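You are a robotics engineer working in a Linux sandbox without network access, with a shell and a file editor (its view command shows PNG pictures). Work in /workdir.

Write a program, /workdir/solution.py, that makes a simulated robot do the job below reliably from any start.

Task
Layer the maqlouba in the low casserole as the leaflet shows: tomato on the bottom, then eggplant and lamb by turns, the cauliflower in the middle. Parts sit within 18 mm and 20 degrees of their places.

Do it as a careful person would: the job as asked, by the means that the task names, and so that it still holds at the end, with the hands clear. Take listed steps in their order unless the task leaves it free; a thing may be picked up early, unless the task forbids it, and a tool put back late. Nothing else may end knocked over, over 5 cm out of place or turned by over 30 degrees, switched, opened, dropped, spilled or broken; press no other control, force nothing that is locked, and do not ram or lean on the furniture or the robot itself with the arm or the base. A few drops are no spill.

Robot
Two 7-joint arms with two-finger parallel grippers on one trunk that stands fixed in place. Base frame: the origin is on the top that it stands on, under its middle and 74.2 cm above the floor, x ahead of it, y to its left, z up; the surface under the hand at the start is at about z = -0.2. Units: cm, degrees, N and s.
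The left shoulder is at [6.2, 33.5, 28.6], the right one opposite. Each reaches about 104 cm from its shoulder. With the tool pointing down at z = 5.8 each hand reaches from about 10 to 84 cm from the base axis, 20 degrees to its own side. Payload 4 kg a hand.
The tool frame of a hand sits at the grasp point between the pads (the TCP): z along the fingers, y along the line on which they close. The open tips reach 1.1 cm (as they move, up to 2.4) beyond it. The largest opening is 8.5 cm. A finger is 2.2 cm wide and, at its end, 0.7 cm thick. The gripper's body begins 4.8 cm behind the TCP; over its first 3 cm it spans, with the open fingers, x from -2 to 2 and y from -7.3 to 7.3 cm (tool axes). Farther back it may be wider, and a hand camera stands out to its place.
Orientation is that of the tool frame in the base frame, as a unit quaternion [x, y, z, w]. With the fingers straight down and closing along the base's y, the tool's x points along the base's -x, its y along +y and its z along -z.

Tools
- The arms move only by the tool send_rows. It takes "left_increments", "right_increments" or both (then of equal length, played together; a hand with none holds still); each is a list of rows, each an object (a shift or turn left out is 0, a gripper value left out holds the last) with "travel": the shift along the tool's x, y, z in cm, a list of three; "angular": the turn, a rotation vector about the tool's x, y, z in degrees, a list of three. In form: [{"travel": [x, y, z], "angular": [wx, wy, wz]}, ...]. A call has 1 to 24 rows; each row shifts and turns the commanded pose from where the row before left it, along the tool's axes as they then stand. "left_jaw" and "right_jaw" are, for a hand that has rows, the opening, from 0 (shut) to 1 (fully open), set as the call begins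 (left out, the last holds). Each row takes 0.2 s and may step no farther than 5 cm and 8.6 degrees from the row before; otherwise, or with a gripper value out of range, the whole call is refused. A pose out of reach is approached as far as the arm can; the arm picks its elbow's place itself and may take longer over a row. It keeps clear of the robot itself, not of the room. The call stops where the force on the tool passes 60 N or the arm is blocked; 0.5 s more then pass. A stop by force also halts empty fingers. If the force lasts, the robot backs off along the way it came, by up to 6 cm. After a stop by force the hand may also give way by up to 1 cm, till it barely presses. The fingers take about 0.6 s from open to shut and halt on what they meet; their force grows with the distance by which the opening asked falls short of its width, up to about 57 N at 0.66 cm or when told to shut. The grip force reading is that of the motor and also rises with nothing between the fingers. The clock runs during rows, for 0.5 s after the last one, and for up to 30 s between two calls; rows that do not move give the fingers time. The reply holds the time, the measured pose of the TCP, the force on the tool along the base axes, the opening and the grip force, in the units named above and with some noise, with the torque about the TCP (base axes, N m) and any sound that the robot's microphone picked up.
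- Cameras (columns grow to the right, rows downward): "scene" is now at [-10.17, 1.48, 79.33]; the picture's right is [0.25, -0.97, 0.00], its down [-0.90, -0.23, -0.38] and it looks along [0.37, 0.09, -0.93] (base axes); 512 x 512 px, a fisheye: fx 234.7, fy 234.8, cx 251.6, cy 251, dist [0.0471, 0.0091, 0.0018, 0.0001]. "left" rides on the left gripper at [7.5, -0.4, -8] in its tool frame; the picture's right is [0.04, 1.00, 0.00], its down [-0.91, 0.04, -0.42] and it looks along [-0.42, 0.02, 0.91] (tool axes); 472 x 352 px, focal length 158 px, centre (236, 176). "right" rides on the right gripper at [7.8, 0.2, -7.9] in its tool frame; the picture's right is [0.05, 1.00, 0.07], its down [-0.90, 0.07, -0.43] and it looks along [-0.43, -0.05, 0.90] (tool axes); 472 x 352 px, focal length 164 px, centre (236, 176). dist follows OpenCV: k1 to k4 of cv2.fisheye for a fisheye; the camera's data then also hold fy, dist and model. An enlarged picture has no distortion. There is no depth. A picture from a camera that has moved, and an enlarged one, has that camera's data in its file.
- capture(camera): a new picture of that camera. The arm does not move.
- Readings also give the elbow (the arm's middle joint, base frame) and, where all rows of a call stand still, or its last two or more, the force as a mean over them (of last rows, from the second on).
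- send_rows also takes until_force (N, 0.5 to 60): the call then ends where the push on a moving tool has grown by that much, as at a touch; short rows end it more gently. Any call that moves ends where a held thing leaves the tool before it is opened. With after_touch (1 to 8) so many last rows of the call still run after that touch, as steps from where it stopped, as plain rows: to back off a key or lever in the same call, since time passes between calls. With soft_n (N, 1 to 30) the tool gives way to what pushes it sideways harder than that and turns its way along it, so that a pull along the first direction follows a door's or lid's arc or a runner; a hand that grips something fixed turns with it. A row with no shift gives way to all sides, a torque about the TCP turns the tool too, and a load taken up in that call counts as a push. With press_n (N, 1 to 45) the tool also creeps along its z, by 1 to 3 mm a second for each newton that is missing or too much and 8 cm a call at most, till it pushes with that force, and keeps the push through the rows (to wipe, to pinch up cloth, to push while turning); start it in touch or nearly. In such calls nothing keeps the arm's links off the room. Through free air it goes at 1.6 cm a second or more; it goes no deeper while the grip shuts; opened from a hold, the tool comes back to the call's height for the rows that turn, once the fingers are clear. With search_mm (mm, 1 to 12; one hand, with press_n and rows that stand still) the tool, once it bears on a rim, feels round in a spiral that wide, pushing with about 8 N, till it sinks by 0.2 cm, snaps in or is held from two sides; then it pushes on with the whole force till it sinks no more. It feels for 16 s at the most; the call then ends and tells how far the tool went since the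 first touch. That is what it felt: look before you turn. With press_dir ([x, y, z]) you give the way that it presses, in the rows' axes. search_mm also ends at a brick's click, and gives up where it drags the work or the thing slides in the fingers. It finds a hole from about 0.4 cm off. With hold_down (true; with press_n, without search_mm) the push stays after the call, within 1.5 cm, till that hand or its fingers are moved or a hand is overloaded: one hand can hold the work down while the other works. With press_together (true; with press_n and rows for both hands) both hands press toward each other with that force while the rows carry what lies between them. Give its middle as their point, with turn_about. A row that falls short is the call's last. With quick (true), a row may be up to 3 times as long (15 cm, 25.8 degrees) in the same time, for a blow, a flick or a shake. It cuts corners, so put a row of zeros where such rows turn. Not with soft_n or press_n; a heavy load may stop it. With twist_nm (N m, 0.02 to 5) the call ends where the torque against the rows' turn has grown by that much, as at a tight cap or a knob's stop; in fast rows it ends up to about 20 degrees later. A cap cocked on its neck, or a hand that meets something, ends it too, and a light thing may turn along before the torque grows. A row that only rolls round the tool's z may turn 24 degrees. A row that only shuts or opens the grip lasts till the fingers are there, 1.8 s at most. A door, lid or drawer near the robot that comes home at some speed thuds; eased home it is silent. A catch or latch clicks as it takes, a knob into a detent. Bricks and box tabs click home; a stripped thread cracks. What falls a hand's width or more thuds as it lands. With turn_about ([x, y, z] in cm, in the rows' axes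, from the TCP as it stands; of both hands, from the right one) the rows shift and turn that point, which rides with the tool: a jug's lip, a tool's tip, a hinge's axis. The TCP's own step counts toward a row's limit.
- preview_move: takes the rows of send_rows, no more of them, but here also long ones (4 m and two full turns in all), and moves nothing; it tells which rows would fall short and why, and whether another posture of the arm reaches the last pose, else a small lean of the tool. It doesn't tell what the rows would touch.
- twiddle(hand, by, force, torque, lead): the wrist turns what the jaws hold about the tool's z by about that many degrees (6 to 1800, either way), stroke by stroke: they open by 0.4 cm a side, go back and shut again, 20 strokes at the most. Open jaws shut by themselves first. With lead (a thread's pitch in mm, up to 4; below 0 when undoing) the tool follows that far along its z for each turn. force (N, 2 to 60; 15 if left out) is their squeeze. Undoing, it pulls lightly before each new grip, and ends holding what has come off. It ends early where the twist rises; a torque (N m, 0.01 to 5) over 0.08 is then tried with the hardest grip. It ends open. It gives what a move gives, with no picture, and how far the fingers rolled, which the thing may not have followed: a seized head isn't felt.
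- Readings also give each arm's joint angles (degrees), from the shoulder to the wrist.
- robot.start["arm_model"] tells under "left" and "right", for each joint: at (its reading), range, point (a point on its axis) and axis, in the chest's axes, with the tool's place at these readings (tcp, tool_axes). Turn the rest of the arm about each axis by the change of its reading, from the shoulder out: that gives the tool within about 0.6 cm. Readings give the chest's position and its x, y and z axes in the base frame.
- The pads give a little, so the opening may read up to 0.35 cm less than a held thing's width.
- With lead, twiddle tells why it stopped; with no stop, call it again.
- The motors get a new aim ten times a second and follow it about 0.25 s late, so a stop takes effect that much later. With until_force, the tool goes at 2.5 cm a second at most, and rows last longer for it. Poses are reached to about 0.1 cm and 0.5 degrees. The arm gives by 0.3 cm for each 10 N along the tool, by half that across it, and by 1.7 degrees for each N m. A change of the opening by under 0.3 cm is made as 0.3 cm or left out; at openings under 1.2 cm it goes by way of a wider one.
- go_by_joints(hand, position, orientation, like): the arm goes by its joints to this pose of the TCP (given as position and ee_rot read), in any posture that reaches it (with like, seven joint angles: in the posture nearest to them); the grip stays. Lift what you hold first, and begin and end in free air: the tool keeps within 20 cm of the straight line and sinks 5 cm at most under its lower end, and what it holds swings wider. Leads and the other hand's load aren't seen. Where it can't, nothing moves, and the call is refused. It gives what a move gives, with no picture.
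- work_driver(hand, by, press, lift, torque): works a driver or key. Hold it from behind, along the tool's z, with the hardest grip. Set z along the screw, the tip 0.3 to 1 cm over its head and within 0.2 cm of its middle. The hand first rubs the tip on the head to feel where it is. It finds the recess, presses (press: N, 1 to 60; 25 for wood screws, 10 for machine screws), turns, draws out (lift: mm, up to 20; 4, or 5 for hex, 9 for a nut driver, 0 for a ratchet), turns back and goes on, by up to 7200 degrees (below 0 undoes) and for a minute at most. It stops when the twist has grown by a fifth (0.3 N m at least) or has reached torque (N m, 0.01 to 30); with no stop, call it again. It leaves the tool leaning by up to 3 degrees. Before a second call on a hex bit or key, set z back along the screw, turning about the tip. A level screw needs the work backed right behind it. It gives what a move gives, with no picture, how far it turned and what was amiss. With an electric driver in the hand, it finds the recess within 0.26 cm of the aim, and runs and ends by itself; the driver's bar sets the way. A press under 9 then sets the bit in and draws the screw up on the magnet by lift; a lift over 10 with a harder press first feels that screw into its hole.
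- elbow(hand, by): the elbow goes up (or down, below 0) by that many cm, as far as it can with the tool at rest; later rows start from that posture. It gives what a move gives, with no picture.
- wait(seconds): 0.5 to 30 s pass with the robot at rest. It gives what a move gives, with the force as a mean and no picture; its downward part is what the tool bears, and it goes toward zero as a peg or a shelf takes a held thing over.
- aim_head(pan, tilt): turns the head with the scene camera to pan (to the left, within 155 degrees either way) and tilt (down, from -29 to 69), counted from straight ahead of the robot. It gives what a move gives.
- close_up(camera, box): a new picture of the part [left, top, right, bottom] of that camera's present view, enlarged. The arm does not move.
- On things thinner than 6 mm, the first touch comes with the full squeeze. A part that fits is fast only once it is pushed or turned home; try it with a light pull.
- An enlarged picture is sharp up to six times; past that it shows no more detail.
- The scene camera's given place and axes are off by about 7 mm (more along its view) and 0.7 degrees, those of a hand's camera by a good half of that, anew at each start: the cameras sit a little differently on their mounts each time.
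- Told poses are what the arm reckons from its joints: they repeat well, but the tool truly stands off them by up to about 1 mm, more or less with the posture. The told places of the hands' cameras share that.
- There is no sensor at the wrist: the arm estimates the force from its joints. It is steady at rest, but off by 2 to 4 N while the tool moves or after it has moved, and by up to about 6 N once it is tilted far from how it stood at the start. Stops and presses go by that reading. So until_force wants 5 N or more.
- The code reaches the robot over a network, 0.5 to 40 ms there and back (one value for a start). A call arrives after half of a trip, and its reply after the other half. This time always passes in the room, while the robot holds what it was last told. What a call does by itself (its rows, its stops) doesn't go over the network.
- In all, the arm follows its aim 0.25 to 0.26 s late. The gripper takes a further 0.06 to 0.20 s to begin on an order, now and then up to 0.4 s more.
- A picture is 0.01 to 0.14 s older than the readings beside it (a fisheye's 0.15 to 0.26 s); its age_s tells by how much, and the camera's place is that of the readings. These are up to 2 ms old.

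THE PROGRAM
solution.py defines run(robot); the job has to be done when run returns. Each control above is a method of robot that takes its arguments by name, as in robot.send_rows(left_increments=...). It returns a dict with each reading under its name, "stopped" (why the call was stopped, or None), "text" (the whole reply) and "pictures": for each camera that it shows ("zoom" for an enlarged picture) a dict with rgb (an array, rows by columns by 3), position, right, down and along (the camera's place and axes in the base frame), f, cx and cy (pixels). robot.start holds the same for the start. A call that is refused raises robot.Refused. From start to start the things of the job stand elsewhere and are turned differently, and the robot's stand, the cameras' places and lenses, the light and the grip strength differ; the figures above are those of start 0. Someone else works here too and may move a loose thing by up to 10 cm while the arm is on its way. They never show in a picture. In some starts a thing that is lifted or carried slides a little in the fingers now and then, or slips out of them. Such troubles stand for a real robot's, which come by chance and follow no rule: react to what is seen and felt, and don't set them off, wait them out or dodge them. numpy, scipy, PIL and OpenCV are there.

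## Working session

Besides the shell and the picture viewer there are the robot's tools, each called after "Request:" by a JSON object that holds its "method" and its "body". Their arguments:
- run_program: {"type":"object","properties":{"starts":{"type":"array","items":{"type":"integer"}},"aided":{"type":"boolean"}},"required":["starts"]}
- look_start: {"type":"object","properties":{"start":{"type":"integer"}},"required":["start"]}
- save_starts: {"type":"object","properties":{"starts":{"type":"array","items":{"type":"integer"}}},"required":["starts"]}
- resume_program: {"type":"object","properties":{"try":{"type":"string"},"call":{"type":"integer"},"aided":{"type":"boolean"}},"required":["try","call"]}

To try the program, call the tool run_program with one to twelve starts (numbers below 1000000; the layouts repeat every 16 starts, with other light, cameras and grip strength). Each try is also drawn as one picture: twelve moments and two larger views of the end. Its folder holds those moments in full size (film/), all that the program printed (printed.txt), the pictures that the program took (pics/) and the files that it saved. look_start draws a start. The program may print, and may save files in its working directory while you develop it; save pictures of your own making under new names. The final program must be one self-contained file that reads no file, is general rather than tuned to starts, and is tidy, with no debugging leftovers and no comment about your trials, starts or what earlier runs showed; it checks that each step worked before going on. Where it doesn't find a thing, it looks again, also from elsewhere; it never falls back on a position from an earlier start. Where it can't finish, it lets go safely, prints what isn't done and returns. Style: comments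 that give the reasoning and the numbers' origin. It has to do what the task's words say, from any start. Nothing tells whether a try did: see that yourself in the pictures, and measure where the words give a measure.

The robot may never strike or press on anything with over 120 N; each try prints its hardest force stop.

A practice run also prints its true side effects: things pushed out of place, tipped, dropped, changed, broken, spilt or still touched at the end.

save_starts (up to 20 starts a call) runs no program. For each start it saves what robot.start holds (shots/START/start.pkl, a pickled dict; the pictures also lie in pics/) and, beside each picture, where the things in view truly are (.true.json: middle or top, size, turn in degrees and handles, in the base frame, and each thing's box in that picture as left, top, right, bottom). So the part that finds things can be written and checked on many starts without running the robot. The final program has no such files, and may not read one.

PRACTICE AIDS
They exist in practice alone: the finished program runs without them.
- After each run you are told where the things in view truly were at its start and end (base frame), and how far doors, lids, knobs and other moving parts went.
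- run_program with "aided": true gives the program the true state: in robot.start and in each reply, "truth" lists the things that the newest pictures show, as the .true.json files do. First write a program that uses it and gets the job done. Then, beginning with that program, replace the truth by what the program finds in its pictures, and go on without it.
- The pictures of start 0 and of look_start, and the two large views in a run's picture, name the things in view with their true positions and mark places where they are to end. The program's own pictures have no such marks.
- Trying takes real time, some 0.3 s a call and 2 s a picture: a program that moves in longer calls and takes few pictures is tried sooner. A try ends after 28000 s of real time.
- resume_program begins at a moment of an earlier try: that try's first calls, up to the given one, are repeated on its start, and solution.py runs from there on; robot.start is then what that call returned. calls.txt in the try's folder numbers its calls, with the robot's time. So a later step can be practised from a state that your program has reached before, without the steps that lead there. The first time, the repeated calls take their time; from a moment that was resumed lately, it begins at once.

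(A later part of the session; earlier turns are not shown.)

```bash
cd /workdir && cat src/f_plan.py src/g_job.py
```

```text
# --------------------------------------------------------------------------------------------
# Planning: what is to be moved next, how to grip it and how to lay it down
# --------------------------------------------------------------------------------------------
# How far under a piece's width the jaws are told to close. This gives 3 to 6 N, below the 7 N
# at which soft food keeps a dent; the pieces weigh well under 1 N.
SQUEEZE = {'tomato': 0.6, 'eggplant': 0.3, 'lamb': 0.5, 'cauliflower': 0.35}
LIFT = 4.0          # the first way off its seat goes along a piece's own axis
DETOUR = 5.0        # the cost of putting a piece down outside to grip it anew


@dataclass
class Grasp:
    cost: float
    position: np.ndarray
    axes: np.ndarray
    upward: np.ndarray      # the normal of the face that the piece lies on
    width: float
    opening: float
    held: Piece             # the piece in the tool frame


@dataclass
class Release:
    cost: float
    position: np.ndarray
    axes: np.ndarray


def in_place(piece, place):
    """The task allows 1.8 cm and 20 degrees; the rest of that is left for errors of measurement.
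    Slices are alike on both faces, and only the lamb has a length."""
    turned = np.abs(wrap(angle_between(piece.axes.T, place.axes.T), 180))
    return (piece.kind == place.kind and norm(piece.centre - place.centre) < 1.3
            and turned[2] < 15 and (piece.kind != 'lamb' or max(turned[0], piece.tilt) < 15))


def lies_on(upper, lower):
    return (upper.centre[2] > lower.centre[2] + 0.4
            and level_distance(upper.centre, lower.centre) < (upper.size[1] + lower.size[1]) / 2)


def open_places(world):
    return [(step, place) for step, place in world.pot.places()
            if not any(in_place(piece, place) for piece in world.inside)]


def next_places(world):
    """The open places of the leaflet's first unfinished step."""
    places = open_places(world)
    return [place for step, place in places if step == places[0][0]]


def in_the_way(world):
    """The topmost piece in the casserole that is out of place or lies on one that is, or None."""
    strays = [piece for piece in world.inside
              if not any(in_place(piece, place) for _, place in world.pot.places())]
    return max((piece for piece in world.inside
                if any(piece is stray or lies_on(piece, stray) for stray in strays)),
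               key=lambda piece: piece.centre[2], default=None)


def plan_release(world, arm, held, width, source=None):
    """The cheapest pose at which to let go of a piece: over one of the next places, or else over
    a clearing. `source` is where the piece lies now, if it hasn't been taken yet."""
    targets = [(0.0, place, (0, 180) if held.kind == 'lamb' else np.arange(0, 360, 15))
               for place in next_places(world) if place.kind == held.kind]
    # One regrip turns a chunk by at most a quarter, so it may have to rest on a side first.
    for tip in LAMB_RESTS[:3 if held.kind == 'lamb' else 1]:
        lying = replace(held, axes=turn(tip))
        for clearing in sorted(world.clearings, key=lambda point: effort(arm, point))[:3]:
            targets.append((DETOUR * (1 + 2 * any(tip)) + 3 * effort(arm, clearing),
                            replace(lying, centre=clearing + lying.extent(UP) * UP),
                            np.arange(0, 360, 30)))
    best = Release(BLOCKED, None, None)
    for detour, target, spins in targets:
        if detour >= best.cost:
            continue
        # A piece may be let go a little tilted or off its place if that gives the hand room.
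        spin, slack, offset = grid(spins, around(20, 10.0), around(0.6, 0.3))
        axes = (turn_about(UP, spin) @ target.axes @ held.axes.T
                @ turn_about(np.array([0, 1, 0]), slack))
        position = (target.centre + offset[:, None] * unit(at_height(target.axes[:, 1], 0))
                    - axes @ held.centre)
        # The piece or the pads, whichever hang lower, end just over the surface.
        down = -axes[:, 2]
        pads = tip_reach(width) * down[:, 2] + np.abs(down[:, :2]) @ [PAD_HALF_WIDTH, width / 2]
        position[:, 2] = (target.centre[2] - target.extent(UP) + 0.15
                          + np.maximum(down @ held.centre + held.extent(down), pads))
        cost = (detour + (slack / 12) ** 2 + (offset / 0.6) ** 2 + (1 - down[:, 2])
                + world.cost(arm, position, axes, width + 0.6, held, source)
                + world.strain(arm, at_height(position, world.travel_height(arm)), axes) / 2
                + world.distrust(arm, position, axes))
        if source is None:      # of nearly equal poses, the nearest
            cost += (level_distance(position, arm.position) / 60
                     + norm(turn_vector(arm.axes.T @ axes)) / 300)
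        i = np.argmin(cost)
        if cost[i] < best.cost:
            best = Release(cost[i], position[i], axes[i])
    return best


def grasps(world, arm, piece):
    """For each way of holding a piece, the grasp with most room."""
    standing = np.argmax(np.abs(piece.axes[2])) if piece.kind == 'lamb' else 2
    upward = piece.axes[:, standing] * np.sign(piece.axes[2, standing])
    height = piece.size[standing]
    if piece.kind == 'lamb':
        ways = [(sign * piece.axes[None, :, i], piece.size[i])
                for i in range(3) if i != standing for sign in (1, -1)]
        upward = UP if standing != 2 and angle_between(upward, UP) < 14 else upward
    else:
        ways = [(heading(np.arange(0.0, 360, 10)) @ piece.axes.T, piece.size[0])]
    # How high over the piece's underside the pads end, and the cost of that choice.
    gaps = {'lamb': ((0.7, 0), (1.6, 0.7)), 'cauliflower': ((0.45, 0),)}.get(piece.kind,
                                                                            ((0.2, 0),))
    for (closing, width), (gap, shallow), tilt in product(ways, gaps, around(45, 7.5)):
        across = unit(np.cross(upward, closing))
        closing = np.cross(across, upward)
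        axes = (np.stack([across, closing, np.cross(across, closing)], axis=-1)
                @ turn([0, tilt, 0]))
        # A tilted pad stands on a corner. Its cross-section at the height of the grip is centred
        # on the piece.
        rise, slope = max(height / 2 - gap, 0.6), np.radians(abs(tilt) + 1e-6)
        middle = min(rise / np.tan(2 * slope),
                     PAD_HALF_WIDTH / np.cos(slope) - rise * np.tan(slope))
        side = 1 if tilt >= 0 else -1
        position = (piece.centre + (gap - height / 2) * upward
                    + side * (PAD_HALF_WIDTH * axes[..., 0] - middle * across)
                    - tip_reach(width - SQUEEZE[piece.kind]) * axes[..., 2])
        above = at_height(position + LIFT * upward, world.travel_height(arm))
        common = (shallow + (tilt / 30) ** 2 + world.distrust(arm, position, axes)
                  + world.cost(arm, above, axes, width + 1.8, target=piece) / 2
                  + 6 * closing[:, 2] ** 2)
        options = []
        for opening, narrow in ((width + 1.8, 0), (width + 0.9, 0.6)):
            cost = common + narrow + world.cost(arm, position, axes, opening, target=piece)
            if piece.ledge is not None and gap < BOARD_THICKNESS:
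                finger = np.abs(unit(piece.ledge) @ axes)[:, :2] @ [1.5, opening / 2 + 1.3]
                cost += np.clip(finger + 0.3 - norm(piece.ledge), 0, 1) * 3
            i = np.argmin(cost)
            options.append(Grasp(cost[i], position[i], axes[i], upward, width, opening,
                                 piece.moved(-position[i] @ axes[i], axes[i].T)))
        yield min(options, key=lambda grasp: grasp.cost)


def plan_grasp(world, arm, piece):
    """The grasp for which taking the piece and laying it down cost least together, or None."""
    best, least = None, BLOCKED
    for grasp in sorted(grasps(world, arm, piece), key=lambda each: each.cost):
        if grasp.cost >= least:
            break
        total = grasp.cost + plan_release(world, arm, grasp.held, grasp.width, piece).cost
        if total < least:
            best, least = grasp, total
    return best


def effort(arm, point):
    """Roughly how awkward a point is for an arm; it works best some 45 cm from its foot."""
    return ((level_distance(point, arm.shoulder) - 45) / 25) ** 2


# --------------------------------------------------------------------------------------------
# The job
# --------------------------------------------------------------------------------------------
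class Job:
    def __init__(self, robot):
        self.robot = robot
        self.arms = [Arm(robot, side) for side in ('left', 'right')]
        self.world = None
        self.resting = []       # arms that are out of the other's way
        self.empty = []         # points at which a close look found nothing
        self.prepared = False
        self.searches = 0
        self.setbacks = 0       # since a piece last came to its place

    # ---- moving --------------------------------------------------------------------------

    def travel(self, arm, position, axes):
        """Go to a pose over the things on the table; empty fingers open on the way."""
        clear = self.world.travel_height(arm)
        if arm.position[2] < clear - 1.5:
            arm.go(arm.line(at_height(arm.position, clear)))
        try:
            arm.go(self.world.route(arm, position, axes),
                   FULL_OPENING if arm.held is None else None)
        except Setback:
            self.world.failed.append((arm, position, axes))
            raise
        finally:
            arm.raise_elbow()

    def rest(self, arm):
        if arm not in self.resting:
            self.travel(arm, *self.world.resting_pose(arm))
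            self.resting.append(arm)

    def use(self, arm):
        self.rest(self.world.other(arm))
        self.resting = [self.world.other(arm)]
        return arm

    def bother(self, arm, point):
        """The effort of bringing something from a point, more for each failure there."""
        failures = sum(each is arm and level_distance(position, point) < 8
                       for each, position, _ in self.world.failed)
        return effort(arm, point) + effort(arm, self.world.pot.rim) / 2 + 0.6 * failures

    def arm_for(self, point):
        return self.use(min(self.arms, key=lambda arm: self.bother(arm, point)
                            + 0.3 * (arm in self.resting)))

    def fold(self, arm):
        """Draw a hand in and up, where it hides little and looks down on the arm's own foot. It
        comes straight in before it swings, since a wall may be near."""
        distance, direction = arm.polar()[:2]
        arm.go(arm.curve([arm.polar(), [min(distance, 36), direction, 33, 0, 0, 0]]))
        arm.raise_elbow()
        arm.go(arm.curve([arm.polar(), [18, direction, 47, 0, 0, 0], [18, 0, 47, 0, 0, 0]]))

    # ---- looking -------------------------------------------------------------------------

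    def overlook(self):
        """Fold the arms; return the casserole and the leaflet as the head sees them, and enlarged
        views of the table with their middles."""
        for arm in self.arms:
            self.fold(arm)
        self.resting = []
        for pan, tilt in ((-10, 60), (25, 50), (-45, 50)):
            self.robot.aim_head(pan=pan, tilt=tilt)
            scene = View.of(self.robot.capture(camera='scene')['pictures']['scene'])
            # The search covers what both arms reach, on the top that the robot stands on.
            pot, seen = find_rim(scene, Pot(np.array([40, 0, POT_DEPTH]), 0.97, 0), 40, 0.12)
            leaflet, read = find_leaflet(scene, pot)
            if min(seen, read) > 0.35:
                break
        else:
            raise Setback("the casserole and the leaflet aren't seen")
        tiles = []
        for back, left in product((-19, 17), (-40, 0, 40)):
            middle = at_height(pot.rim, 0) + turn_about(UP, leaflet.backward) @ [back, left, 0]
            reply = self.robot.close_up(camera='scene', box=scene.box_round(circle(middle, 25)))
            tiles.append((View.of(reply['pictures']['zoom']), middle))
        # The hands see what the mast and the arms' columns hide from the head.
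        hidden = [(arm, np.array([13, np.sign(arm.shoulder[1]) * out, 0]))
                  for arm in self.arms for out in (12, 52)]
        return pot, leaflet, tiles, [(arm.view(circle(at, 22)), at) for arm, at in hidden]

    def take_stock(self, seen_pot, leaflet, head_tiles, hand_tiles):
        """Find the food in the views from `overlook`."""
        world = self.world
        # The head camera's error shows at the casserole, unless that has been moved since.
        error = world.pot.rim - seen_pot.rim
        error *= norm(error) < 4
        world.leaflet = replace(leaflet, foot=leaflet.foot + error)
        world.outside, self.empty = [], []
        for view, middle in head_tiles:
            self.note_spots(replace(view, position=view.position + error), middle, 25)
        for view, middle in hand_tiles:
            self.note_spots(view, middle, 22)

    def note_spots(self, view, middle, span):
        """Add what a view shows outside the casserole to the known pieces."""
        world = self.world
        spots = [piece for piece in
                 spot(view, at_height(middle, world.pot.table + 2), span, world.pot.scale)
                 if world.sight_clearance(piece.centre, view.position) > -1.5
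                 and world.pot.distance(piece.centre) > 0
                 and world.leaflet.distance(piece.centre) > 0
                 and world.leaflet.local(piece.centre)[0] < LEAFLET_DEPTH
                 and all(level_distance(piece.centre, point) > 2 for point in self.empty)]
        for piece in spots:
            if piece.score > SURE_SPOT:
                world.note_free(piece.centre)
        world.outside = distinct(world.outside + spots)
        world.clearings = [point for point in world.clearings if all(
            level_distance(piece.centre, point) > 6 for piece in spots if piece.score > SURE_SPOT)]
        return spots

    def look(self, arm, point, earlier=(), height=19.0):
        """A view down on a point from another side than the earlier ones."""
        for pose in self.world.viewpoints(arm, point, height, [view.position for view in earlier]):
            try:
                self.travel(arm, *pose)
            except NoPath:
                continue
            return arm.view(circle(point, 0.55 * height))
        self.world.failed.append((arm, point, np.zeros((3, 3))))
        raise Setback("the hand can't look at a place")

    def inspect(self, arm, guess):
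        """Measure a piece outside the casserole and its neighbours. If it isn't there, look over
        the surroundings for it and return None."""
        world = self.world
        point = at_height(guess.centre, world.pot.table + 2)
        views = [self.look(arm, point)]
        for _ in range(2):
            views.append(self.look(arm, point, views))
            world.outside = [piece for piece in world.outside
                             if level_distance(piece.centre, point) > 3.2]
            spots = [piece for view in views for piece in self.note_spots(view, point, 11)]
            gauge = Gauge(views, point)
            found = []
            for piece in distinct(spots):
                same = [each.centre for each in spots if norm(each.centre - piece.centre) < 3.2]
                if len(same) > 1:
                    found.append(gauge.identify(replace(piece, centre=np.mean(same, axis=0))))
            found = distinct(filter(None, found))
            world.outside = found + [
                old for old in world.outside
                if all(level_distance(old.centre, new.centre) > 3.2 for new in found)]
            for piece in found:
                if level_distance(piece.centre, point) < 3.2:
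                    piece.ledge = gauge.ledge(piece, world.pot.table + BOARD_THICKNESS)
                    return piece
            if guess.score < SURE_SPOT:
                break
        world.outside = [piece for piece in world.outside
                         if level_distance(piece.centre, point) > 3.2]
        self.empty.append(point)
        if guess.score > SURE_SPOT:
            self.note_spots(self.look(arm, point, height=34), point, 20)
        return None

    def review(self, arm):
        """Measure all that should be in the casserole."""
        world = self.world
        middle = world.pot.floor + 2 * UP
        views = [self.look(arm, middle, height=22)]
        for _ in range(2):
            views.append(self.look(arm, middle, views, height=22))
            found, missing = recognise(world.inside, views, middle)
            places = [place for _, place in world.pot.places()]
            if not missing and all(any(in_place(piece, place) for place in places)
                                   for piece in found):
                break
            if len(views) == 2 and self.locate_pot(arm):
                return
        world.inside = found
        if missing:
            self.note_spots(self.look(arm, middle, height=40), middle, 25)

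    def locate_pot(self, arm):
        """Measure the casserole anew; return whether it has moved. What is in it went along."""
        world, old = self.world, self.world.pot
        self.travel(arm, *world.over_pot(arm, 0, 26, 0))
        new, _ = fit_rim([arm.view()], old, height_doubt=0.001, camera_doubt=0.001)
        if norm(new.rim - old.rim) < 0.3 and abs(new.far_handle - old.far_handle) < 2.5:
            return False
        world.pot = replace(new, scale=old.scale)
        axes = turn_about(UP, new.far_handle - old.far_handle)
        world.inside = [replace(piece.moved(new.rim - axes @ old.rim, axes), measured=False)
                        for piece in world.inside]
        return True

    def calibrate(self, arm):
        """Find the error of a hand camera's mounting, and with it the casserole. Views with the
        hand turned and at two heights give all but the height, which a touch of the floor adds."""
        world = self.world
        views = []
        for roll, distance, setoff in ((0, 28, 0), (-90, 19, 3), (90, 19, 3), (0, 17, 4)):
            self.travel(arm, *world.over_pot(arm, roll, distance, setoff))
            views.append(arm.told_view(circle(world.pot.rim, 17)))
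        world.pot, _ = fit_rim(views, world.pot, height_doubt=1.0, camera_doubt=0.4)
        floor, axes = world.pot.floor, arm.axes
        self.travel(arm, at_height(floor, world.travel_height(arm) + 1), axes)
        arm.go(arm.line(floor + (tip_reach(2.0) + 1.8) * UP), opening=2.0)
        if not arm.feel_way_to(arm.position - 3.5 * UP):
            raise Setback("the casserole's floor isn't felt")
        position, axes = arm.measured_pose()
        felt = position[2] - np.abs(axes[2]) @ [PAD_HALF_WIDTH, 0, tip_reach(arm.opening)]
        world.pot, arm.camera_error = fit_rim(
            views, replace(world.pot, rim=world.pot.rim + (felt - floor[2]) * UP),
            height_doubt=0.02, camera_doubt=0.4)

    def search(self):
        """Look for missing food: by turns from the head, and with the hands all over the table."""
        world = self.world
        self.searches += 1
        if self.searches % 2:
            for arm in self.arms:
                self.rest(arm)
            self.take_stock(*self.overlook())
            return
        for left, back in product((-42, -14, 14, 42), (-25, -5, 15)):
            point = world.pot.floor + turn_about(UP, world.leaflet.backward) @ [back, left, 0]
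            if world.frame_distance(point) > 3:
                with suppress(Setback):
                    self.note_spots(self.look(self.arm_for(point), point, height=34), point, 20)

    # ---- handling ------------------------------------------------------------------------

    def pick(self, arm, piece):
        world = self.world
        grasp = plan_grasp(world, arm, piece)
        if grasp is None:
            world.failed.append((arm, piece.centre, np.zeros((3, 3))))
            raise Setback(f'no grasp of the {piece.kind} has room')
        near = grasp.position + LIFT * grasp.upward
        self.travel(arm, at_height(near, max(near[2], world.travel_height(arm))), grasp.axes)
        try:
            arm.go(arm.line(near), grasp.opening)
            gauge = Gauge([arm.view(circle(piece.centre, 6))], piece.centre)
            seen = gauge.refine(piece, (1, 1, 0.01), (0.1, 0.1, 0.1))
            if norm(seen.centre - piece.centre) > 0.5 or seen.score < 0.6 * FITS[piece.kind]:
                raise Setback(f"the {piece.kind} isn't where it was")
            if arm.feel_way_to(grasp.position) > 0.3:
                raise Setback(f'a finger met something beside the {piece.kind}')
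        except Setback:
            world.failed.append((arm, grasp.position, grasp.axes))
            piece.measured = False
            arm.follow(arm.line(near))
            raise
        arm.set_jaws(grasp.width - SQUEEZE[piece.kind])
        arm.held, arm.held_width = grasp.held, grasp.width
        if piece in world.inside:
            world.inside.remove(piece)
        else:
            world.outside.remove(piece)
            if piece.ledge is None and angle_between(grasp.upward, UP) < 5:
                world.clearings.append(piece.centre - piece.extent(UP) * UP)
        arm.go(arm.line(near, step=1.0))

    def check_grip(self, arm):
        """See how the piece sits in the fingers, which it may have slid in or slipped out of."""
        world, held = self.world, arm.held
        where = held.moved(arm.position, arm.axes)
        view = arm.view(circle(where.centre, 4.5))
        view = replace(view, position=(view.position - arm.position) @ arm.axes,
                       axes=arm.axes.T @ view.axes)
        seen = Gauge([view], held.centre).in_hand(held)
        if seen is not None:
            arm.held = seen
            return
        arm.held = None
        arm.set_jaws(FULL_OPENING if arm.position[2] > world.pot.rim[2] else arm.held_width + 0.6)
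        fallen = replace(where, centre=at_height(where.centre, world.pot.table + 2),
                         axes=np.eye(3), measured=False, score=1.0)
        (world.inside if world.pot.holds(fallen.centre) else world.outside).append(fallen)
        raise Setback(f"the {held.kind} isn't in the fingers")

    def lay_down(self, arm):
        world = self.world
        height = world.travel_height(arm)
        if arm.position[2] < height - 1.5:
            arm.go(arm.line(at_height(arm.position, height)))
        for _ in range(4):
            self.check_grip(arm)
            release = plan_release(world, arm, arm.held, arm.held_width)
            if release.position is None:
                raise Setback(f'there is no room to lay the {arm.held.kind} down')
            above = at_height(release.position, height)
            if norm(above - arm.position) > 2 or norm(turn_vector(arm.axes.T @ release.axes)) > 20:
                self.travel(arm, above, release.axes)
            elif (not world.pot.holds(above) or stands_still(arm.view(), world.pot)
                  or not self.locate_pot(arm)):
                break
        else:
            raise Setback(f'the {arm.held.kind} or the casserole keeps moving')
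        arm.go(arm.line(above, release.axes))
        arm.go(arm.line(release.position + 3 * UP))
        if arm.feel_way_to(release.position) > 0.7:
            world.failed.append((arm, release.position, release.axes))
            raise Setback(f'the {arm.held.kind} met something on its way down')
        laid = replace(arm.held.moved(arm.position, arm.axes), measured=False, score=1.0)
        arm.set_jaws(arm.held_width + 0.6)
        arm.held = None
        (world.inside if world.pot.holds(laid.centre) else world.outside).append(laid)
        arm.go(arm.line(above, step=1.5))

    # ---- the order of things -------------------------------------------------------------

    def prepare(self):
        pot, leaflet, *tiles = self.overlook()
        self.world = World(self.arms, replace(pot, far_handle=leaflet.backward), leaflet)
        for arm in self.arms:
            self.rest(arm)
        for arm in self.arms:
            self.calibrate(self.use(arm))
        self.take_stock(pot, leaflet, *tiles)
        self.prepared = True

    def likeliest(self, kind):
        """The piece outside that is surest to be of a kind and easiest to bring, or None."""
        def rank(piece):
            doubt = 0 if piece.kind == kind else 2 + min(unlikeness(kind, piece.tone), 9) / 3
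            return (doubt + 4 * (not piece.measured and piece.score < SURE_SPOT) - piece.score
                    + min(self.bother(arm, piece.centre) for arm in self.arms))

        def possible(piece):
            if piece.kind == kind or piece.measured:
                return piece.kind == kind
            # Glare makes slices look pale, like the floret.
            return piece.kind == 'cauliflower' or unlikeness(piece.kind, piece.tone) > 2

        return min((piece for piece in self.world.outside
                    if possible(piece) and self.world.depth_in_free(piece.centre) > -10),
                   key=rank, default=None)

    def step(self):
        """Do the next thing; return whether the job is done."""
        world = self.world
        holding = [arm for arm in self.arms if arm.held is not None]
        if not self.prepared:
            self.prepare()
        elif holding:
            self.lay_down(holding[0])
        elif not all(piece.measured for piece in world.inside):
            working = [arm for arm in self.arms if arm not in self.resting]
            self.review(working[0] if len(working) == 1 and self.setbacks < 2
                        else self.arm_for(world.pot.rim))
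        elif stray := in_the_way(world):
            self.pick(self.arm_for(stray.centre), stray)
        elif places := next_places(world):
            guess = self.likeliest(places[0].kind)
            if guess is None:
                self.search()
                raise Setback(f'no more {places[0].kind} was in sight')
            arm = self.arm_for(guess.centre)
            piece = self.inspect(arm, guess)
            if piece is not None and piece.kind == places[0].kind:
                self.pick(arm, piece)
        else:
            return True
        return False

    def work(self):
        """Step on until the job is done or many steps have brought it no further."""
        fewest, idle = np.inf, 0
        while idle < 40 and self.setbacks < 14:
            try:
                if self.step():
                    return
            except Setback as setback:
                print(f'Trying again: {setback}.')
                self.setbacks += 1
            idle += 1
            if self.prepared and len(open_places(self.world)) < fewest:
                fewest, idle, self.setbacks = len(open_places(self.world)), 0, 0

    def wind_up(self):
        """Put down what is still held, take the hands away and tell what isn't done."""
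        if self.world is None:
            print('Not done: nothing has been laid.')
            return
        for arm in self.arms:
            with suppress(Setback, self.robot.Refused):
                if arm.held is not None:
                    arm.feel_way_to(at_height(arm.position, self.world.pot.table))
                    arm.set_jaws(arm.held_width + 0.6)
                    arm.held = None
                self.rest(arm)
        for step, place in open_places(self.world):
            print(f'Not done: step {step + 2} of the leaflet lacks a piece of {place.kind}.')


def run(robot):
    job = Job(robot)
    try:
        job.work()
    except robot.Refused as refusal:
        print(f'Stopping: {refusal}')
    job.wind_up()
```

```bash
cd /workdir && cat runs/015_start3/log.txt | cut -c1-200 | sed -n 150,260p; cat dev/trace.py
```

```text
Trying again: stopped in row 5 (left hand): the held thing left the tool; the commanded pose is now the measured one.
  hand d[-0.48 -0.08 -1.16] r[-0. 31. -0.] lamb [47.38 30.44 12.65] t31 s0.28 ledge err [ 0.38  0.24 11.35] T20 w-0.53 F0.1
  release c2.49 [39.07  0.52  3.53] lean14 j[-5. 57. 13.]
  hand d[-1.72  0.04 -0.01] r[-0. -1.  0.] lamb [37.07  1.53 13.25] t9 s0.25 ledge err [  1.37 -16.47  11.35] T0 w-0.53 F0.2
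  release c11.86 [ 34.79 -33.77   2.8 ] lean33 j[-46.  22. 111.]
  hand d[ 0.96  0.1  -0.03] r[-0.  0.  0.] lamb [ 34.86 -35.03  13.48] t10 s0.25 ledge err [ -0.84 -53.03  11.58] T0 w-0.53 F0.0
  release c2.94 [40.36 -8.18  3.52] lean13 j[-17.  50.  66.]
  hand d[0.42 0.02 0.08] r[-0. -0.  0.] lamb [39.66 -8.76 12.87] t10 s0.31 ledge err [  3.96 -26.76  10.97] T0 w-0.53 F0.0
  release c2.32 [40.02 -8.39  3.52] lean13 j[-17.  50.  66.]
  review 2 t0.4/71 t0.5/53 t0.4/46 t0.3/38 t0.6/46 t1.0/41 t0.6/44 e0.2/71 e0.3/68 e0.4/64 MISSING  | eggp [33.62 -9.86  1.7 ] t0 s0.64 ledge err [0.02 0.04 0.1 ] T0
  locate_pot False Pot(rim=array([36.13, -4.28,  7.63]), scale=np.float64(0.9844869256849867), far_handle=np.float64(4.25))
  review 3 t0.4/73 t0.5/49 t0.4/39 t0.3/40 t0.6/36 t1.1/41 t0.6/46 e0.2/70 e0.2/66 e0.4/62 MISSING  | eggp [33.65 -9.86  1.73] t0 s0.62 ledge err [0.05 0.04 0.13] T0
751s inspect left lamb [35.95 18.93  2.53] 2 -> lamb [35.69 18.02  2.03] t0 s0.57 ledge err [-0.01  0.02  0.13] T0
  grasp c0.70 w4.8 o6.6 lean0 dir-119 held[-0.   -0.    2.23] j[ 0. 21. -2.]
  near [ 0.05  0.03 -0.  ] s0.58
  jaws 4.30 -> 4.35 F1.0 [-2.   0.3 -0.3]
  hand d[-0.23  0.04  0.62] r[  0. -16.   0.] lamb [35.47 18.09 10.28] t16 s0.23 ledge err [-0.13  0.09  8.38] T0 w-0.48 F0.0
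  release c1.39 [39.49 -9.14  5.81] lean6 j[-1. 38. -5.]
  hand d[-0.43  0.01 -0.07] r[  0. -15.   0.] lamb [39.24 -8.86 10.3 ] t25 s0.25 ledge err [  3.64 -26.86   8.4 ] T0 w-0.48 F0.1
  release c1.05 [39.32 -8.87  5.79] lean21 j[-10.  11. -15.]
  review 2 t0.4/69 t0.5/44 t0.4/47 t0.3/41 t0.7/40 t1.1/45 t0.6/50 e0.1/70 e0.3/68 e0.5/66 MISSING  | eggp [33.71 -9.83  1.75] t0 s0.66 ledge err [0.11 0.07 0.15] T0
  locate_pot False Pot(rim=array([36.13, -4.28,  7.63]), scale=np.float64(0.9844869256849867), far_handle=np.float64(4.25))
  review 3 t0.4/72 t0.5/43 t0.4/46 t0.3/36 t0.7/33 t1.1/46 t0.6/47 e0.1/70 e0.3/64 e0.5/63 l4.8/40!  | lamb [36.01  3.76 -0.37] t103 s0.40 ledge err [  0.41 -14.24  -2.27] T0
  grasp c1.27 w5.8 o7.6 lean30 dir-171 held[0.52 0.   1.68] j[ 11.  72. -16.]
  near [0.02 0.01 0.  ] s0.73
  jaws 5.54 -> 5.68 F6.0 [-0.6 -1.9  1.4]
  hand d[-0.04  0.04  0.04] r[ 0.  0. -0.] eggp [32.44  0.96 11.4 ] t0 s0.53 ledge err [0.14 0.06 0.1 ] T0 w-0.16 F5.1
  release c0.93 [32.53  0.6   3.56] lean30 j[ 15.  70. -21.]
  review 2 t0.4/67 t0.5/52 t0.4/43 t0.6/46 t1.1/44 t0.6/43 e0.3/68 e0.4/66 l4.6/30! e0.1/72 t0.4/44  | toma [30.21 -1.13  0.49] t0 s0.44 ledge err [ 0.01 -0.03  0.29] T0
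  locate_pot False Pot(rim=array([36.13, -4.28,  7.63]), scale=np.float64(0.9844869256849867), far_handle=np.float64(4.25))
  review 3 t0.4/69 t0.5/45 t0.4/43 t0.6/36 t1.1/40 t0.6/42 e0.3/65 e0.4/63 l4.7/25! e0.1/68 t0.3/43  | toma [30.18 -1.17  0.44] t0 s0.43 ledge err [-0.02 -0.07  0.24] T0
  grasp c1.25 w5.8 o7.6 lean30 dir-170 held[ 0.52 -0.    1.68] j[ 11.  72. -15.]
  near [0.05 0.06 0.01] s0.67
  jaws 5.54 -> 5.68 F5.6 [-1.5 -0.5  1.4]
  hand d[-0.05 -0.    0.01] r[ 0.  0. -0.] eggp [32.38  1.07 11.44] t0 s0.51 ledge err [0.08 0.17 0.04] T0 w-0.16 F6.0
  release c0.92 [32.54  0.91  4.07] lean20 j[  8.  60. -15.]
  review 2 t0.4/70 t0.5/42 t0.4/48 t0.7/45 t1.1/46 t0.6/45 e0.3/68 e0.5/69 l4.8/35! t0.3/50 e0.1/70  | eggp [32.55  1.    1.74] t0 s0.70 ledge err [0.05 0.1  0.14] T0
  locate_pot False Pot(rim=array([36.13, -4.28,  7.63]), scale=np.float64(0.9844869256849867), far_handle=np.float64(4.25))
  review 3 t0.4/72 t0.5/42 t0.4/45 t0.7/41 t1.1/47 t0.6/46 e0.3/65 e0.5/67 l4.8/36! t0.3/46 e0.1/69  | eggp [32.53  0.98  1.73] t0 s0.69 ledge err [0.03 0.08 0.13] T0
  grasp c1.21 w5.8 o7.6 lean30 dir-172 held[0.52 0.   1.68] j[ 12.  72. -17.]
  near [ 0.03 -0.04  0.  ] s0.77
  jaws 5.54 -> 5.68 F6.0 [-1.  -1.3  0.4]
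  hand d[-0.02 -0.02  0.07] r[ 0.  1. -0.] eggp [32.56  1.02 11.37] t0 s0.47 ledge err [0.06 0.12 0.07] T0 w-0.16 F5.8
  release c0.96 [32.52  0.89  4.14] lean21 j[  8.  61. -15.]
  review 2 t0.4/71 t0.5/43 t0.4/46 t0.6/46 t1.1/46 t0.6/41 e0.3/66 e0.5/68 l4.8/34! t0.3/47 e0.2/71  | eggp [32.45  0.87  1.75] t0 s0.71 ledge err [0.05 0.07 0.15] T0
  locate_pot False Pot(rim=array([36.13, -4.28,  7.63]), scale=np.float64(0.9844869256849867), far_handle=np.float64(4.25))
  review 3 t0.4/74 t0.5/44 t0.4/44 t0.6/39 t1.1/45 t0.6/44 e0.3/64 e0.5/64 l4.8/35! t0.3/44 e0.2/71  | eggp [32.44  0.86  1.72] t0 s0.71 ledge err [0.04 0.06 0.12] T0
  grasp c1.26 w5.8 o7.6 lean30 dir-172 held[0.52 0.   1.68] j[ 12.  72. -16.]
  near [ 0.04 -0.01  0.  ] s0.73
  jaws 5.54 -> 5.68 F6.2 [-1.6 -1.   3.8]
  hand d[ 0.04 -0.03  0.04] r[ 0.  1. -0.] eggp [32.49  0.83 11.36] t0 s0.50 ledge err [0.09 0.03 0.06] T0 w-0.16 F6.0
  release c0.97 [32.49  0.96  4.13] lean21 j[  8.  60. -15.]
  review 2 t0.4/72 t0.5/47 t0.4/50 t0.6/50 t1.1/44 t0.6/46 e0.3/66 e0.5/67 l4.8/34! t0.3/46 e0.2/72  | eggp [32.48  0.91  1.76] t0 s0.72 ledge err [0.08 0.11 0.16] T0
  locate_pot False Pot(rim=array([36.13, -4.28,  7.63]), scale=np.float64(0.9844869256849867), far_handle=np.float64(4.25))
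  review 3 t0.4/72 t0.5/49 t0.4/48 t0.6/40 t1.1/44 t0.6/46 e0.3/66 e0.5/66 l4.8/33! t0.3/43 e0.2/73  | eggp [32.47  0.9   1.74] t0 s0.73 ledge err [0.07 0.1  0.14] T0
  grasp c1.19 w5.8 o7.6 lean30 dir-171 held[0.52 0.   1.68] j[ 11.  72. -16.]
  near [ 0.02 -0.02  0.  ] s0.75
  jaws 5.54 -> 5.63 F5.4 [-1.1 -1.4  1. ]
  hand d[-0.05 -0.02 -0.  ] r[ 0.  0. -0.] eggp [32.5   0.93 11.45] t0 s0.55 ledge err [0.1  0.13 0.05] T0 w-0.21 F5.4
  release c0.96 [32.52  0.91  4.06] lean20 j[  8.  60. -15.]
  review 2 t0.4/72 t0.5/45 t0.4/47 t0.7/46 t1.1/46 t0.6/46 e0.3/69 e0.5/67 l4.8/32! t0.3/44 e0.2/70  | eggp [32.48  0.84  1.72] t0 s0.70 ledge err [0.08 0.04 0.12] T0
  locate_pot False Pot(rim=array([36.13, -4.28,  7.63]), scale=np.float64(0.9844869256849867), far_handle=np.float64(4.25))
  review 3 t0.4/68 t0.5/48 t0.4/45 t0.6/41 t1.1/46 t0.6/43 e0.3/67 e0.5/65 l4.8/34! t0.3/45 e0.2/68  | eggp [32.48  0.86  1.72] t0 s0.68 ledge err [0.08 0.06 0.12] T0
  grasp c1.78 w5.8 o7.6 lean38 dir-176 held[ 0.63 -0.    1.65] j[ 15.  81. -18.]
  near [ 0.04 -0.07  0.  ] s0.70
   STOP stopped in row 1 (left hand): the held thing left the tool; the commanded pose is now the measured one
  jaws 5.54 -> 5.57 F0.0 [-1.  -2.  -0.2]
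  hand d[-1.97 -0.06  0.06] r[ 0.  7. -0.] eggp [32.44  2.45 12.59] t7 s0.59 ledge err [ 0.04  1.65 10.99] T0 w-0.27 F0.0
  release c1.50 [33.13 -0.92  3.29] lean34 j[  8.  83. -11.]
  review 2 t0.4/73 t0.5/50 t0.4/49 t0.7/42 t1.1/49 t0.6/51 e0.3/68 e0.5/68 l4.8/36! t0.3/43 e0.1/63  | eggp [32.53  0.93  1.61] t0 s0.63 ledge err [0.13 0.13 0.01] T0
  locate_pot False Pot(rim=array([36.13, -4.28,  7.63]), scale=np.float64(0.9844869256849867), far_handle=np.float64(4.25))
  review 3 t0.4/74 t0.5/50 t0.4/46 t0.7/38 t1.1/48 t0.6/48 e0.3/67 e0.5/65 l4.8/39! t0.3/43 e0.1/65  | eggp [32.52  0.92  1.63] t0 s0.65 ledge err [0.12 0.12 0.03] T0
  grasp c1.85 w5.8 o7.6 lean38 dir180 held[0.63 0.   1.65] j[ 17.  79. -19.]
  near [ 0.04  0.11 -0.  ] s0.55
  jaws 5.54 -> 5.51 F0.0 [-0.1 -1.   0.7]
  hand d[1.24 0.   1.16] r[ 0. 21. -0.] eggp [32.51  0.63  9.77] t21 s0.33 ledge err [-0.09 -0.27  8.17] T0 w-0.33 F0.0
  release c1.30 [32.58  0.19  5.59] lean49 j[ 17.  97. -18.]
  review 2 t0.4/70 t0.6/45 t0.4/47 t0.7/47 t1.1/45 t0.6/46 e0.3/64 e0.5/69 l4.8/34! t0.3/49 e0.2/64  | eggp [32.63  0.98  1.61] t0 s0.64 ledge err [0.03 0.08 0.01] T0
  locate_pot False Pot(rim=array([36.13, -4.28,  7.63]), scale=np.float64(0.9844869256849867), far_handle=np.float64(4.25))
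  review 3 t0.4/71 t0.5/46 t0.4/47 t0.7/43 t1.1/45 t0.6/45 e0.3/64 e0.5/65 l4.8/35! t0.3/46 e0.2/62  | eggp [32.6   0.97  1.58] t0 s0.62 ledge err [-0.    0.07 -0.02] T0
  grasp c1.85 w5.8 o7.6 lean38 dir179 held[0.63 0.   1.65] j[ 17.  79. -19.]
  near [ 0.09  0.13 -0.  ] s0.61
  jaws 5.54 -> 5.51 F0.1 [-1.6 -1.9  0.6]
  hand None None w-0.33 F0.0
  jaws 8.50 -> 8.53 F0.0 [-0.7  0.  -0.5]
Trying again: the eggplant isn't in the fingers.
  review 2 t0.4/71 t0.5/52 t0.4/45 t0.7/46 t1.1/47 t0.6/46 e0.3/68 e0.5/64 l4.6/30! t0.3/49 e0.2/58  | eggp [32.67  0.95  1.63] t0 s0.58 ledge err [0.07 0.05 0.03] T0
  locate_pot False Pot(rim=array([36.13, -4.28,  7.63]), scale=np.float64(0.9844869256849867), far_handle=np.float64(4.25))
  review 3 t0.4/69 t0.5/51 t0.4/47 t0.7/42 t1.1/45 t0.6/49 e0.3/65 e0.5/64 l4.7/32! t0.3/46 e0.2/61  | eggp [32.67  0.95  1.64] t0 s0.61 ledge err [0.07 0.05 0.04] T0
  grasp c1.91 w5.8 o7.6 lean38 dir-179 held[0.63 0.   1.65] j[ 16.  79. -18.]
  near [ 0.06  0.12 -0.  ] s0.55
  jaws 5.54 -> 5.51 F0.1 [-4.3 -1.2  1.6]
  hand d[-0.07 -0.08 -1.24] r[ 0.  0. -0.] eggp [32.74  0.23 12.47] t0 s0.26 ledge err [ 0.04 -0.67 10.87] T0 w-0.33 F0.1
  release c1.12 [32.47  1.26  3.27] lean38 j[ 22.  74. -23.]
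  touched, left 1.12 [-0.4 -0.9  3.9]
Trying again: the eggplant met something on its way down.
  hand None None w-0.33 F0.0
  jaws 8.50 -> 8.53 F0.0 [-1.3 -0.6  0.1]
Trying again: the eggplant isn't in the fingers.
  review 2 t0.4/64 t0.5/43 t0.4/36 t0.7/34 t1.1/35 t0.6/36 e0.3/62 e0.5/57 l4.7/38! t0.4/44 e0.4/60  | eggp [32.85  1.02  1.6 ] t0 s0.60 ledge err [ 0.15  0.12 -0.  ] T0
  locate_pot False Pot(rim=array([36.13, -4.28,  7.63]), scale=np.float64(0.9844869256849867), far_handle=np.float64(4.25))
  review 3 t0.4/51 t0.3/30 t0.7/30 t1.0/30 t0.6/29 e0.3/53 e0.4/53 l4.6/32! t0.3/38 e0.3/53 t0.5/51  | toma [35.72  3.08  0.3 ] t0 s0.51 ledge err [0.02 0.08 0.1 ] T0
  grasp c0.85 w5.8 o7.6 lean7 dir36 held[0.01 0.   1.57] j[-12.  35.  59.]
  near [-0.18 -0.2  -0.  ] s0.46
  jaws 5.54 -> 5.57 F1.7 [ 0.4 -0.5  1.6]
  hand d[-0.17 -0.18  0.2 ] r[ 0. -1. -0.] eggp [32.75  0.76 11.39] t1 s0.56 ledge err [-0.05 -0.24 -0.21] T0 w-0.27 F1.2
  release c1.11 [32.59  1.21  4.11] lean4 j[ 7. 32. 90.]
  review 2 t0.4/64 t0.3/42 t0.6/41 t1.1/39 t0.6/38 e0.3/62 e0.5/58 l4.7/36! t0.4/44 t0.5/44 e0.6/56  | eggp [32.57  1.55  1.37] t0 s0.56 ledge err [ 0.07  0.15 -0.23] T0
  locate_pot False Pot(rim=array([36.13, -4.28,  7.63]), scale=np.float64(0.9844869256849867), far_handle=np.float64(4.25))
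  review 3 t0.5/63 t0.3/40 t0.7/39 t1.1/37 t0.5/37 e0.3/62 e0.4/58 l4.6/31! t0.4/45 t0.5/44 e0.6/59  | eggp [32.58  1.55  1.41] t0 s0.59 ledge err [ 0.08  0.15 -0.19] T0
  grasp c1.17 w5.8 o7.6 lean7 dir29 held[0.01 0.   1.57] j[-11.  37.  53.]


# ---- development tracing (not part of the final program) ----
import sys, time, pickle, traceback
_run = run
def run(robot):
    real = sys.stdout
    sys.stdout = open('log.txt', 'w', buffering=1); np.set_printoptions(suppress=True, linewidth=220, precision=2)
    T = {}; REC = []; G = globals()
    def plain(o):
        if isinstance(o, (View, Piece, Pot, Leaflet)): return dict({k: plain(v) for k, v in o.__dict__.items()}, cls=type(o).__name__)
        if isinstance(o, (list, tuple)): return [plain(v) for v in o]
        if isinstance(o, Arm): return o.side
        return o
    truth = []; now = [0]
    for n in ('capture', 'close_up', 'send_rows', 'elbow'):
        def mk(f, n=n):
            def g(**k):
                r = f(**k); now[0] = r.get('time', now[0])
                if n in ('capture', 'close_up') and r.get('truth'): truth[:] = r['truth']
                if r.get('stopped') and 'as much as was asked' not in r['stopped']: print('   STOP', r['stopped'][:150])
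                if 'sound' in r['text'].lower(): print('   SOUND', [l for l in r['text'].split('\n') if 'sound' in l.lower()])
                if n == 'elbow': print('   elbow')
                return r
            return g
        setattr(robot, n, mk(getattr(robot, n)))
    def err(p):
        if p is None: return 'None'
        s = f'{p.kind[:4]} {p.centre} t{p.tilt:.0f} s{p.score:.2f}' + (' ledge' if p.ledge is not None else '')
        c = [t for t in truth if t['name'].startswith(p.kind)]
        if c:
            t = min(c, key=lambda t: norm(p.centre - t['centre'])); s += f" err {p.centre - t['centre']} T{t['tilt']}"
        return s
    def hook(owner, name, after):
        f = owner[name] if isinstance(owner, dict) else getattr(owner, name)
        def g(*a, **k):
            t = time.process_time(); r = f(*a, **k); T[name] = T.get(name, 0) + time.process_time() - t; after(r, *a, **k); return r
        if isinstance(owner, dict): owner[name] = g
        else: setattr(owner, name, g)
    J = []
    hook(Job, '__init__', lambda r, j, *a: J.append(j))
    hook(Job, 'calibrate', lambda r, j, a: print('calibrate', a.side, j.world.pot, a.camera_error))
    hook(Job, 'take_stock', lambda r, j, *a: (REC.append(('stock', plain(a), plain(j.world.pot))), print('stock', j.world.leaflet, np.array(j.world.free), ' '.join(f'{p.kind[0]}({p.centre[0]:.0f},{p.centre[1]:.0f}){p.score*100:.0f}' for p in j.world.outside))))
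    last = []
    hook(Gauge, '__init__', lambda r, g, v, p: last.__setitem__(slice(None), list(v)))
    hook(Job, 'inspect', lambda r, j, a, g: (REC.append(('inspect', plain([last, g, r, j.world.pot]), list(truth))), print(f'{now[0]:.0f}s inspect', a.side, g.kind[:4], g.centre, len(last), '->', err(r))))
    def pg(r, w, a, p):
        print('  grasp', r and f'c{r.cost:.2f} w{r.width:.1f} o{r.opening:.1f} lean{angle_between(r.axes[:, 2], -UP):.0f} dir{bearing(r.axes[:, 1]):.0f} held{r.held.centre} j{np.round(a.posture(r.position, r.axes)[2:])}')
    hook(G, 'plan_grasp', pg)
    hook(G, 'plan_release', lambda r, w, a, h, wd, src=None: src is None and print('  release', f'c{r.cost:.2f}', r.position, r.axes is not None and f'lean{angle_between(r.axes[:, 2], -UP):.0f} j{np.round(a.posture(r.position, r.axes)[2:])}'))
    def ih(r, g, h):
        a = [a for a in J[0].arms if a.held is not None][0]
        REC.append(('hand', plain([g.views, h, r, a.position, a.axes]), list(truth)))
        print('  hand', r and f'd{r.centre - h.centre} r{turn_vector(r.axes @ h.axes.T).round()}', err(r and r.moved(a.position, a.axes)), f"w{a.opening - a.held_width:.2f} F{float(a.read('finger_force')):.1f}")
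    hook(Gauge, 'in_hand', ih)
    hook(Gauge, 'refine', lambda r, g, p, *a, **k: a and a[0] == (1, 1, 0.01) and (REC.append(('near', plain([g.views, p, r]), list(truth))), print('  near', r.centre - p.centre, f's{r.score:.2f}')))
    hook(Arm, 'feel_way_to', lambda r, a, p: r and print('  touched, left', round(r, 2), a.read('wrist_force')))
    hook(Arm, 'set_jaws', lambda r, a, o: a.held is None and print(f"  jaws {o:.2f} -> {a.opening:.2f} F{float(a.read('finger_force')):.1f}", a.read('wrist_force')))
    hook(G, 'stands_still', lambda r, v, p: (REC.append(('still', plain([v, p, r]))), r or print('  POT?')))
    hook(Job, 'locate_pot', lambda r, j, a: print('  locate_pot', r, j.world.pot))
    def rc(r, e, v, m):
        REC.append(('review', plain([e, v, m, r, J[0].world.pot]), list(truth)))
        pl = [p for _, p in J[0].world.pot.places()]
        print('  review', len(v), ' '.join(f"{p.kind[0]}{min(norm(p.centre - q.centre) for q in pl if q.kind == p.kind):.1f}/{p.score*100:.0f}" + ('' if any(in_place(p, q) for q in pl) else '!') for p in r[0]), 'MISSING ' * len(r[1]), '|', err(r[0][-1]) if r[0] else '')
    hook(G, 'recognise', rc)
    t0 = time.time()
    try:
        _run(robot)
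    except Exception:
        traceback.print_exc(file=sys.stdout); real.write(traceback.format_exc()[-900:])
    print('cpu', {k: round(v) for k, v in T.items() if v > 1}, round(time.process_time()), 'real', round(time.time() - t0))
    pickle.dump(REC, open('rec.pkl', 'wb'))
    sys.stdout = real
```

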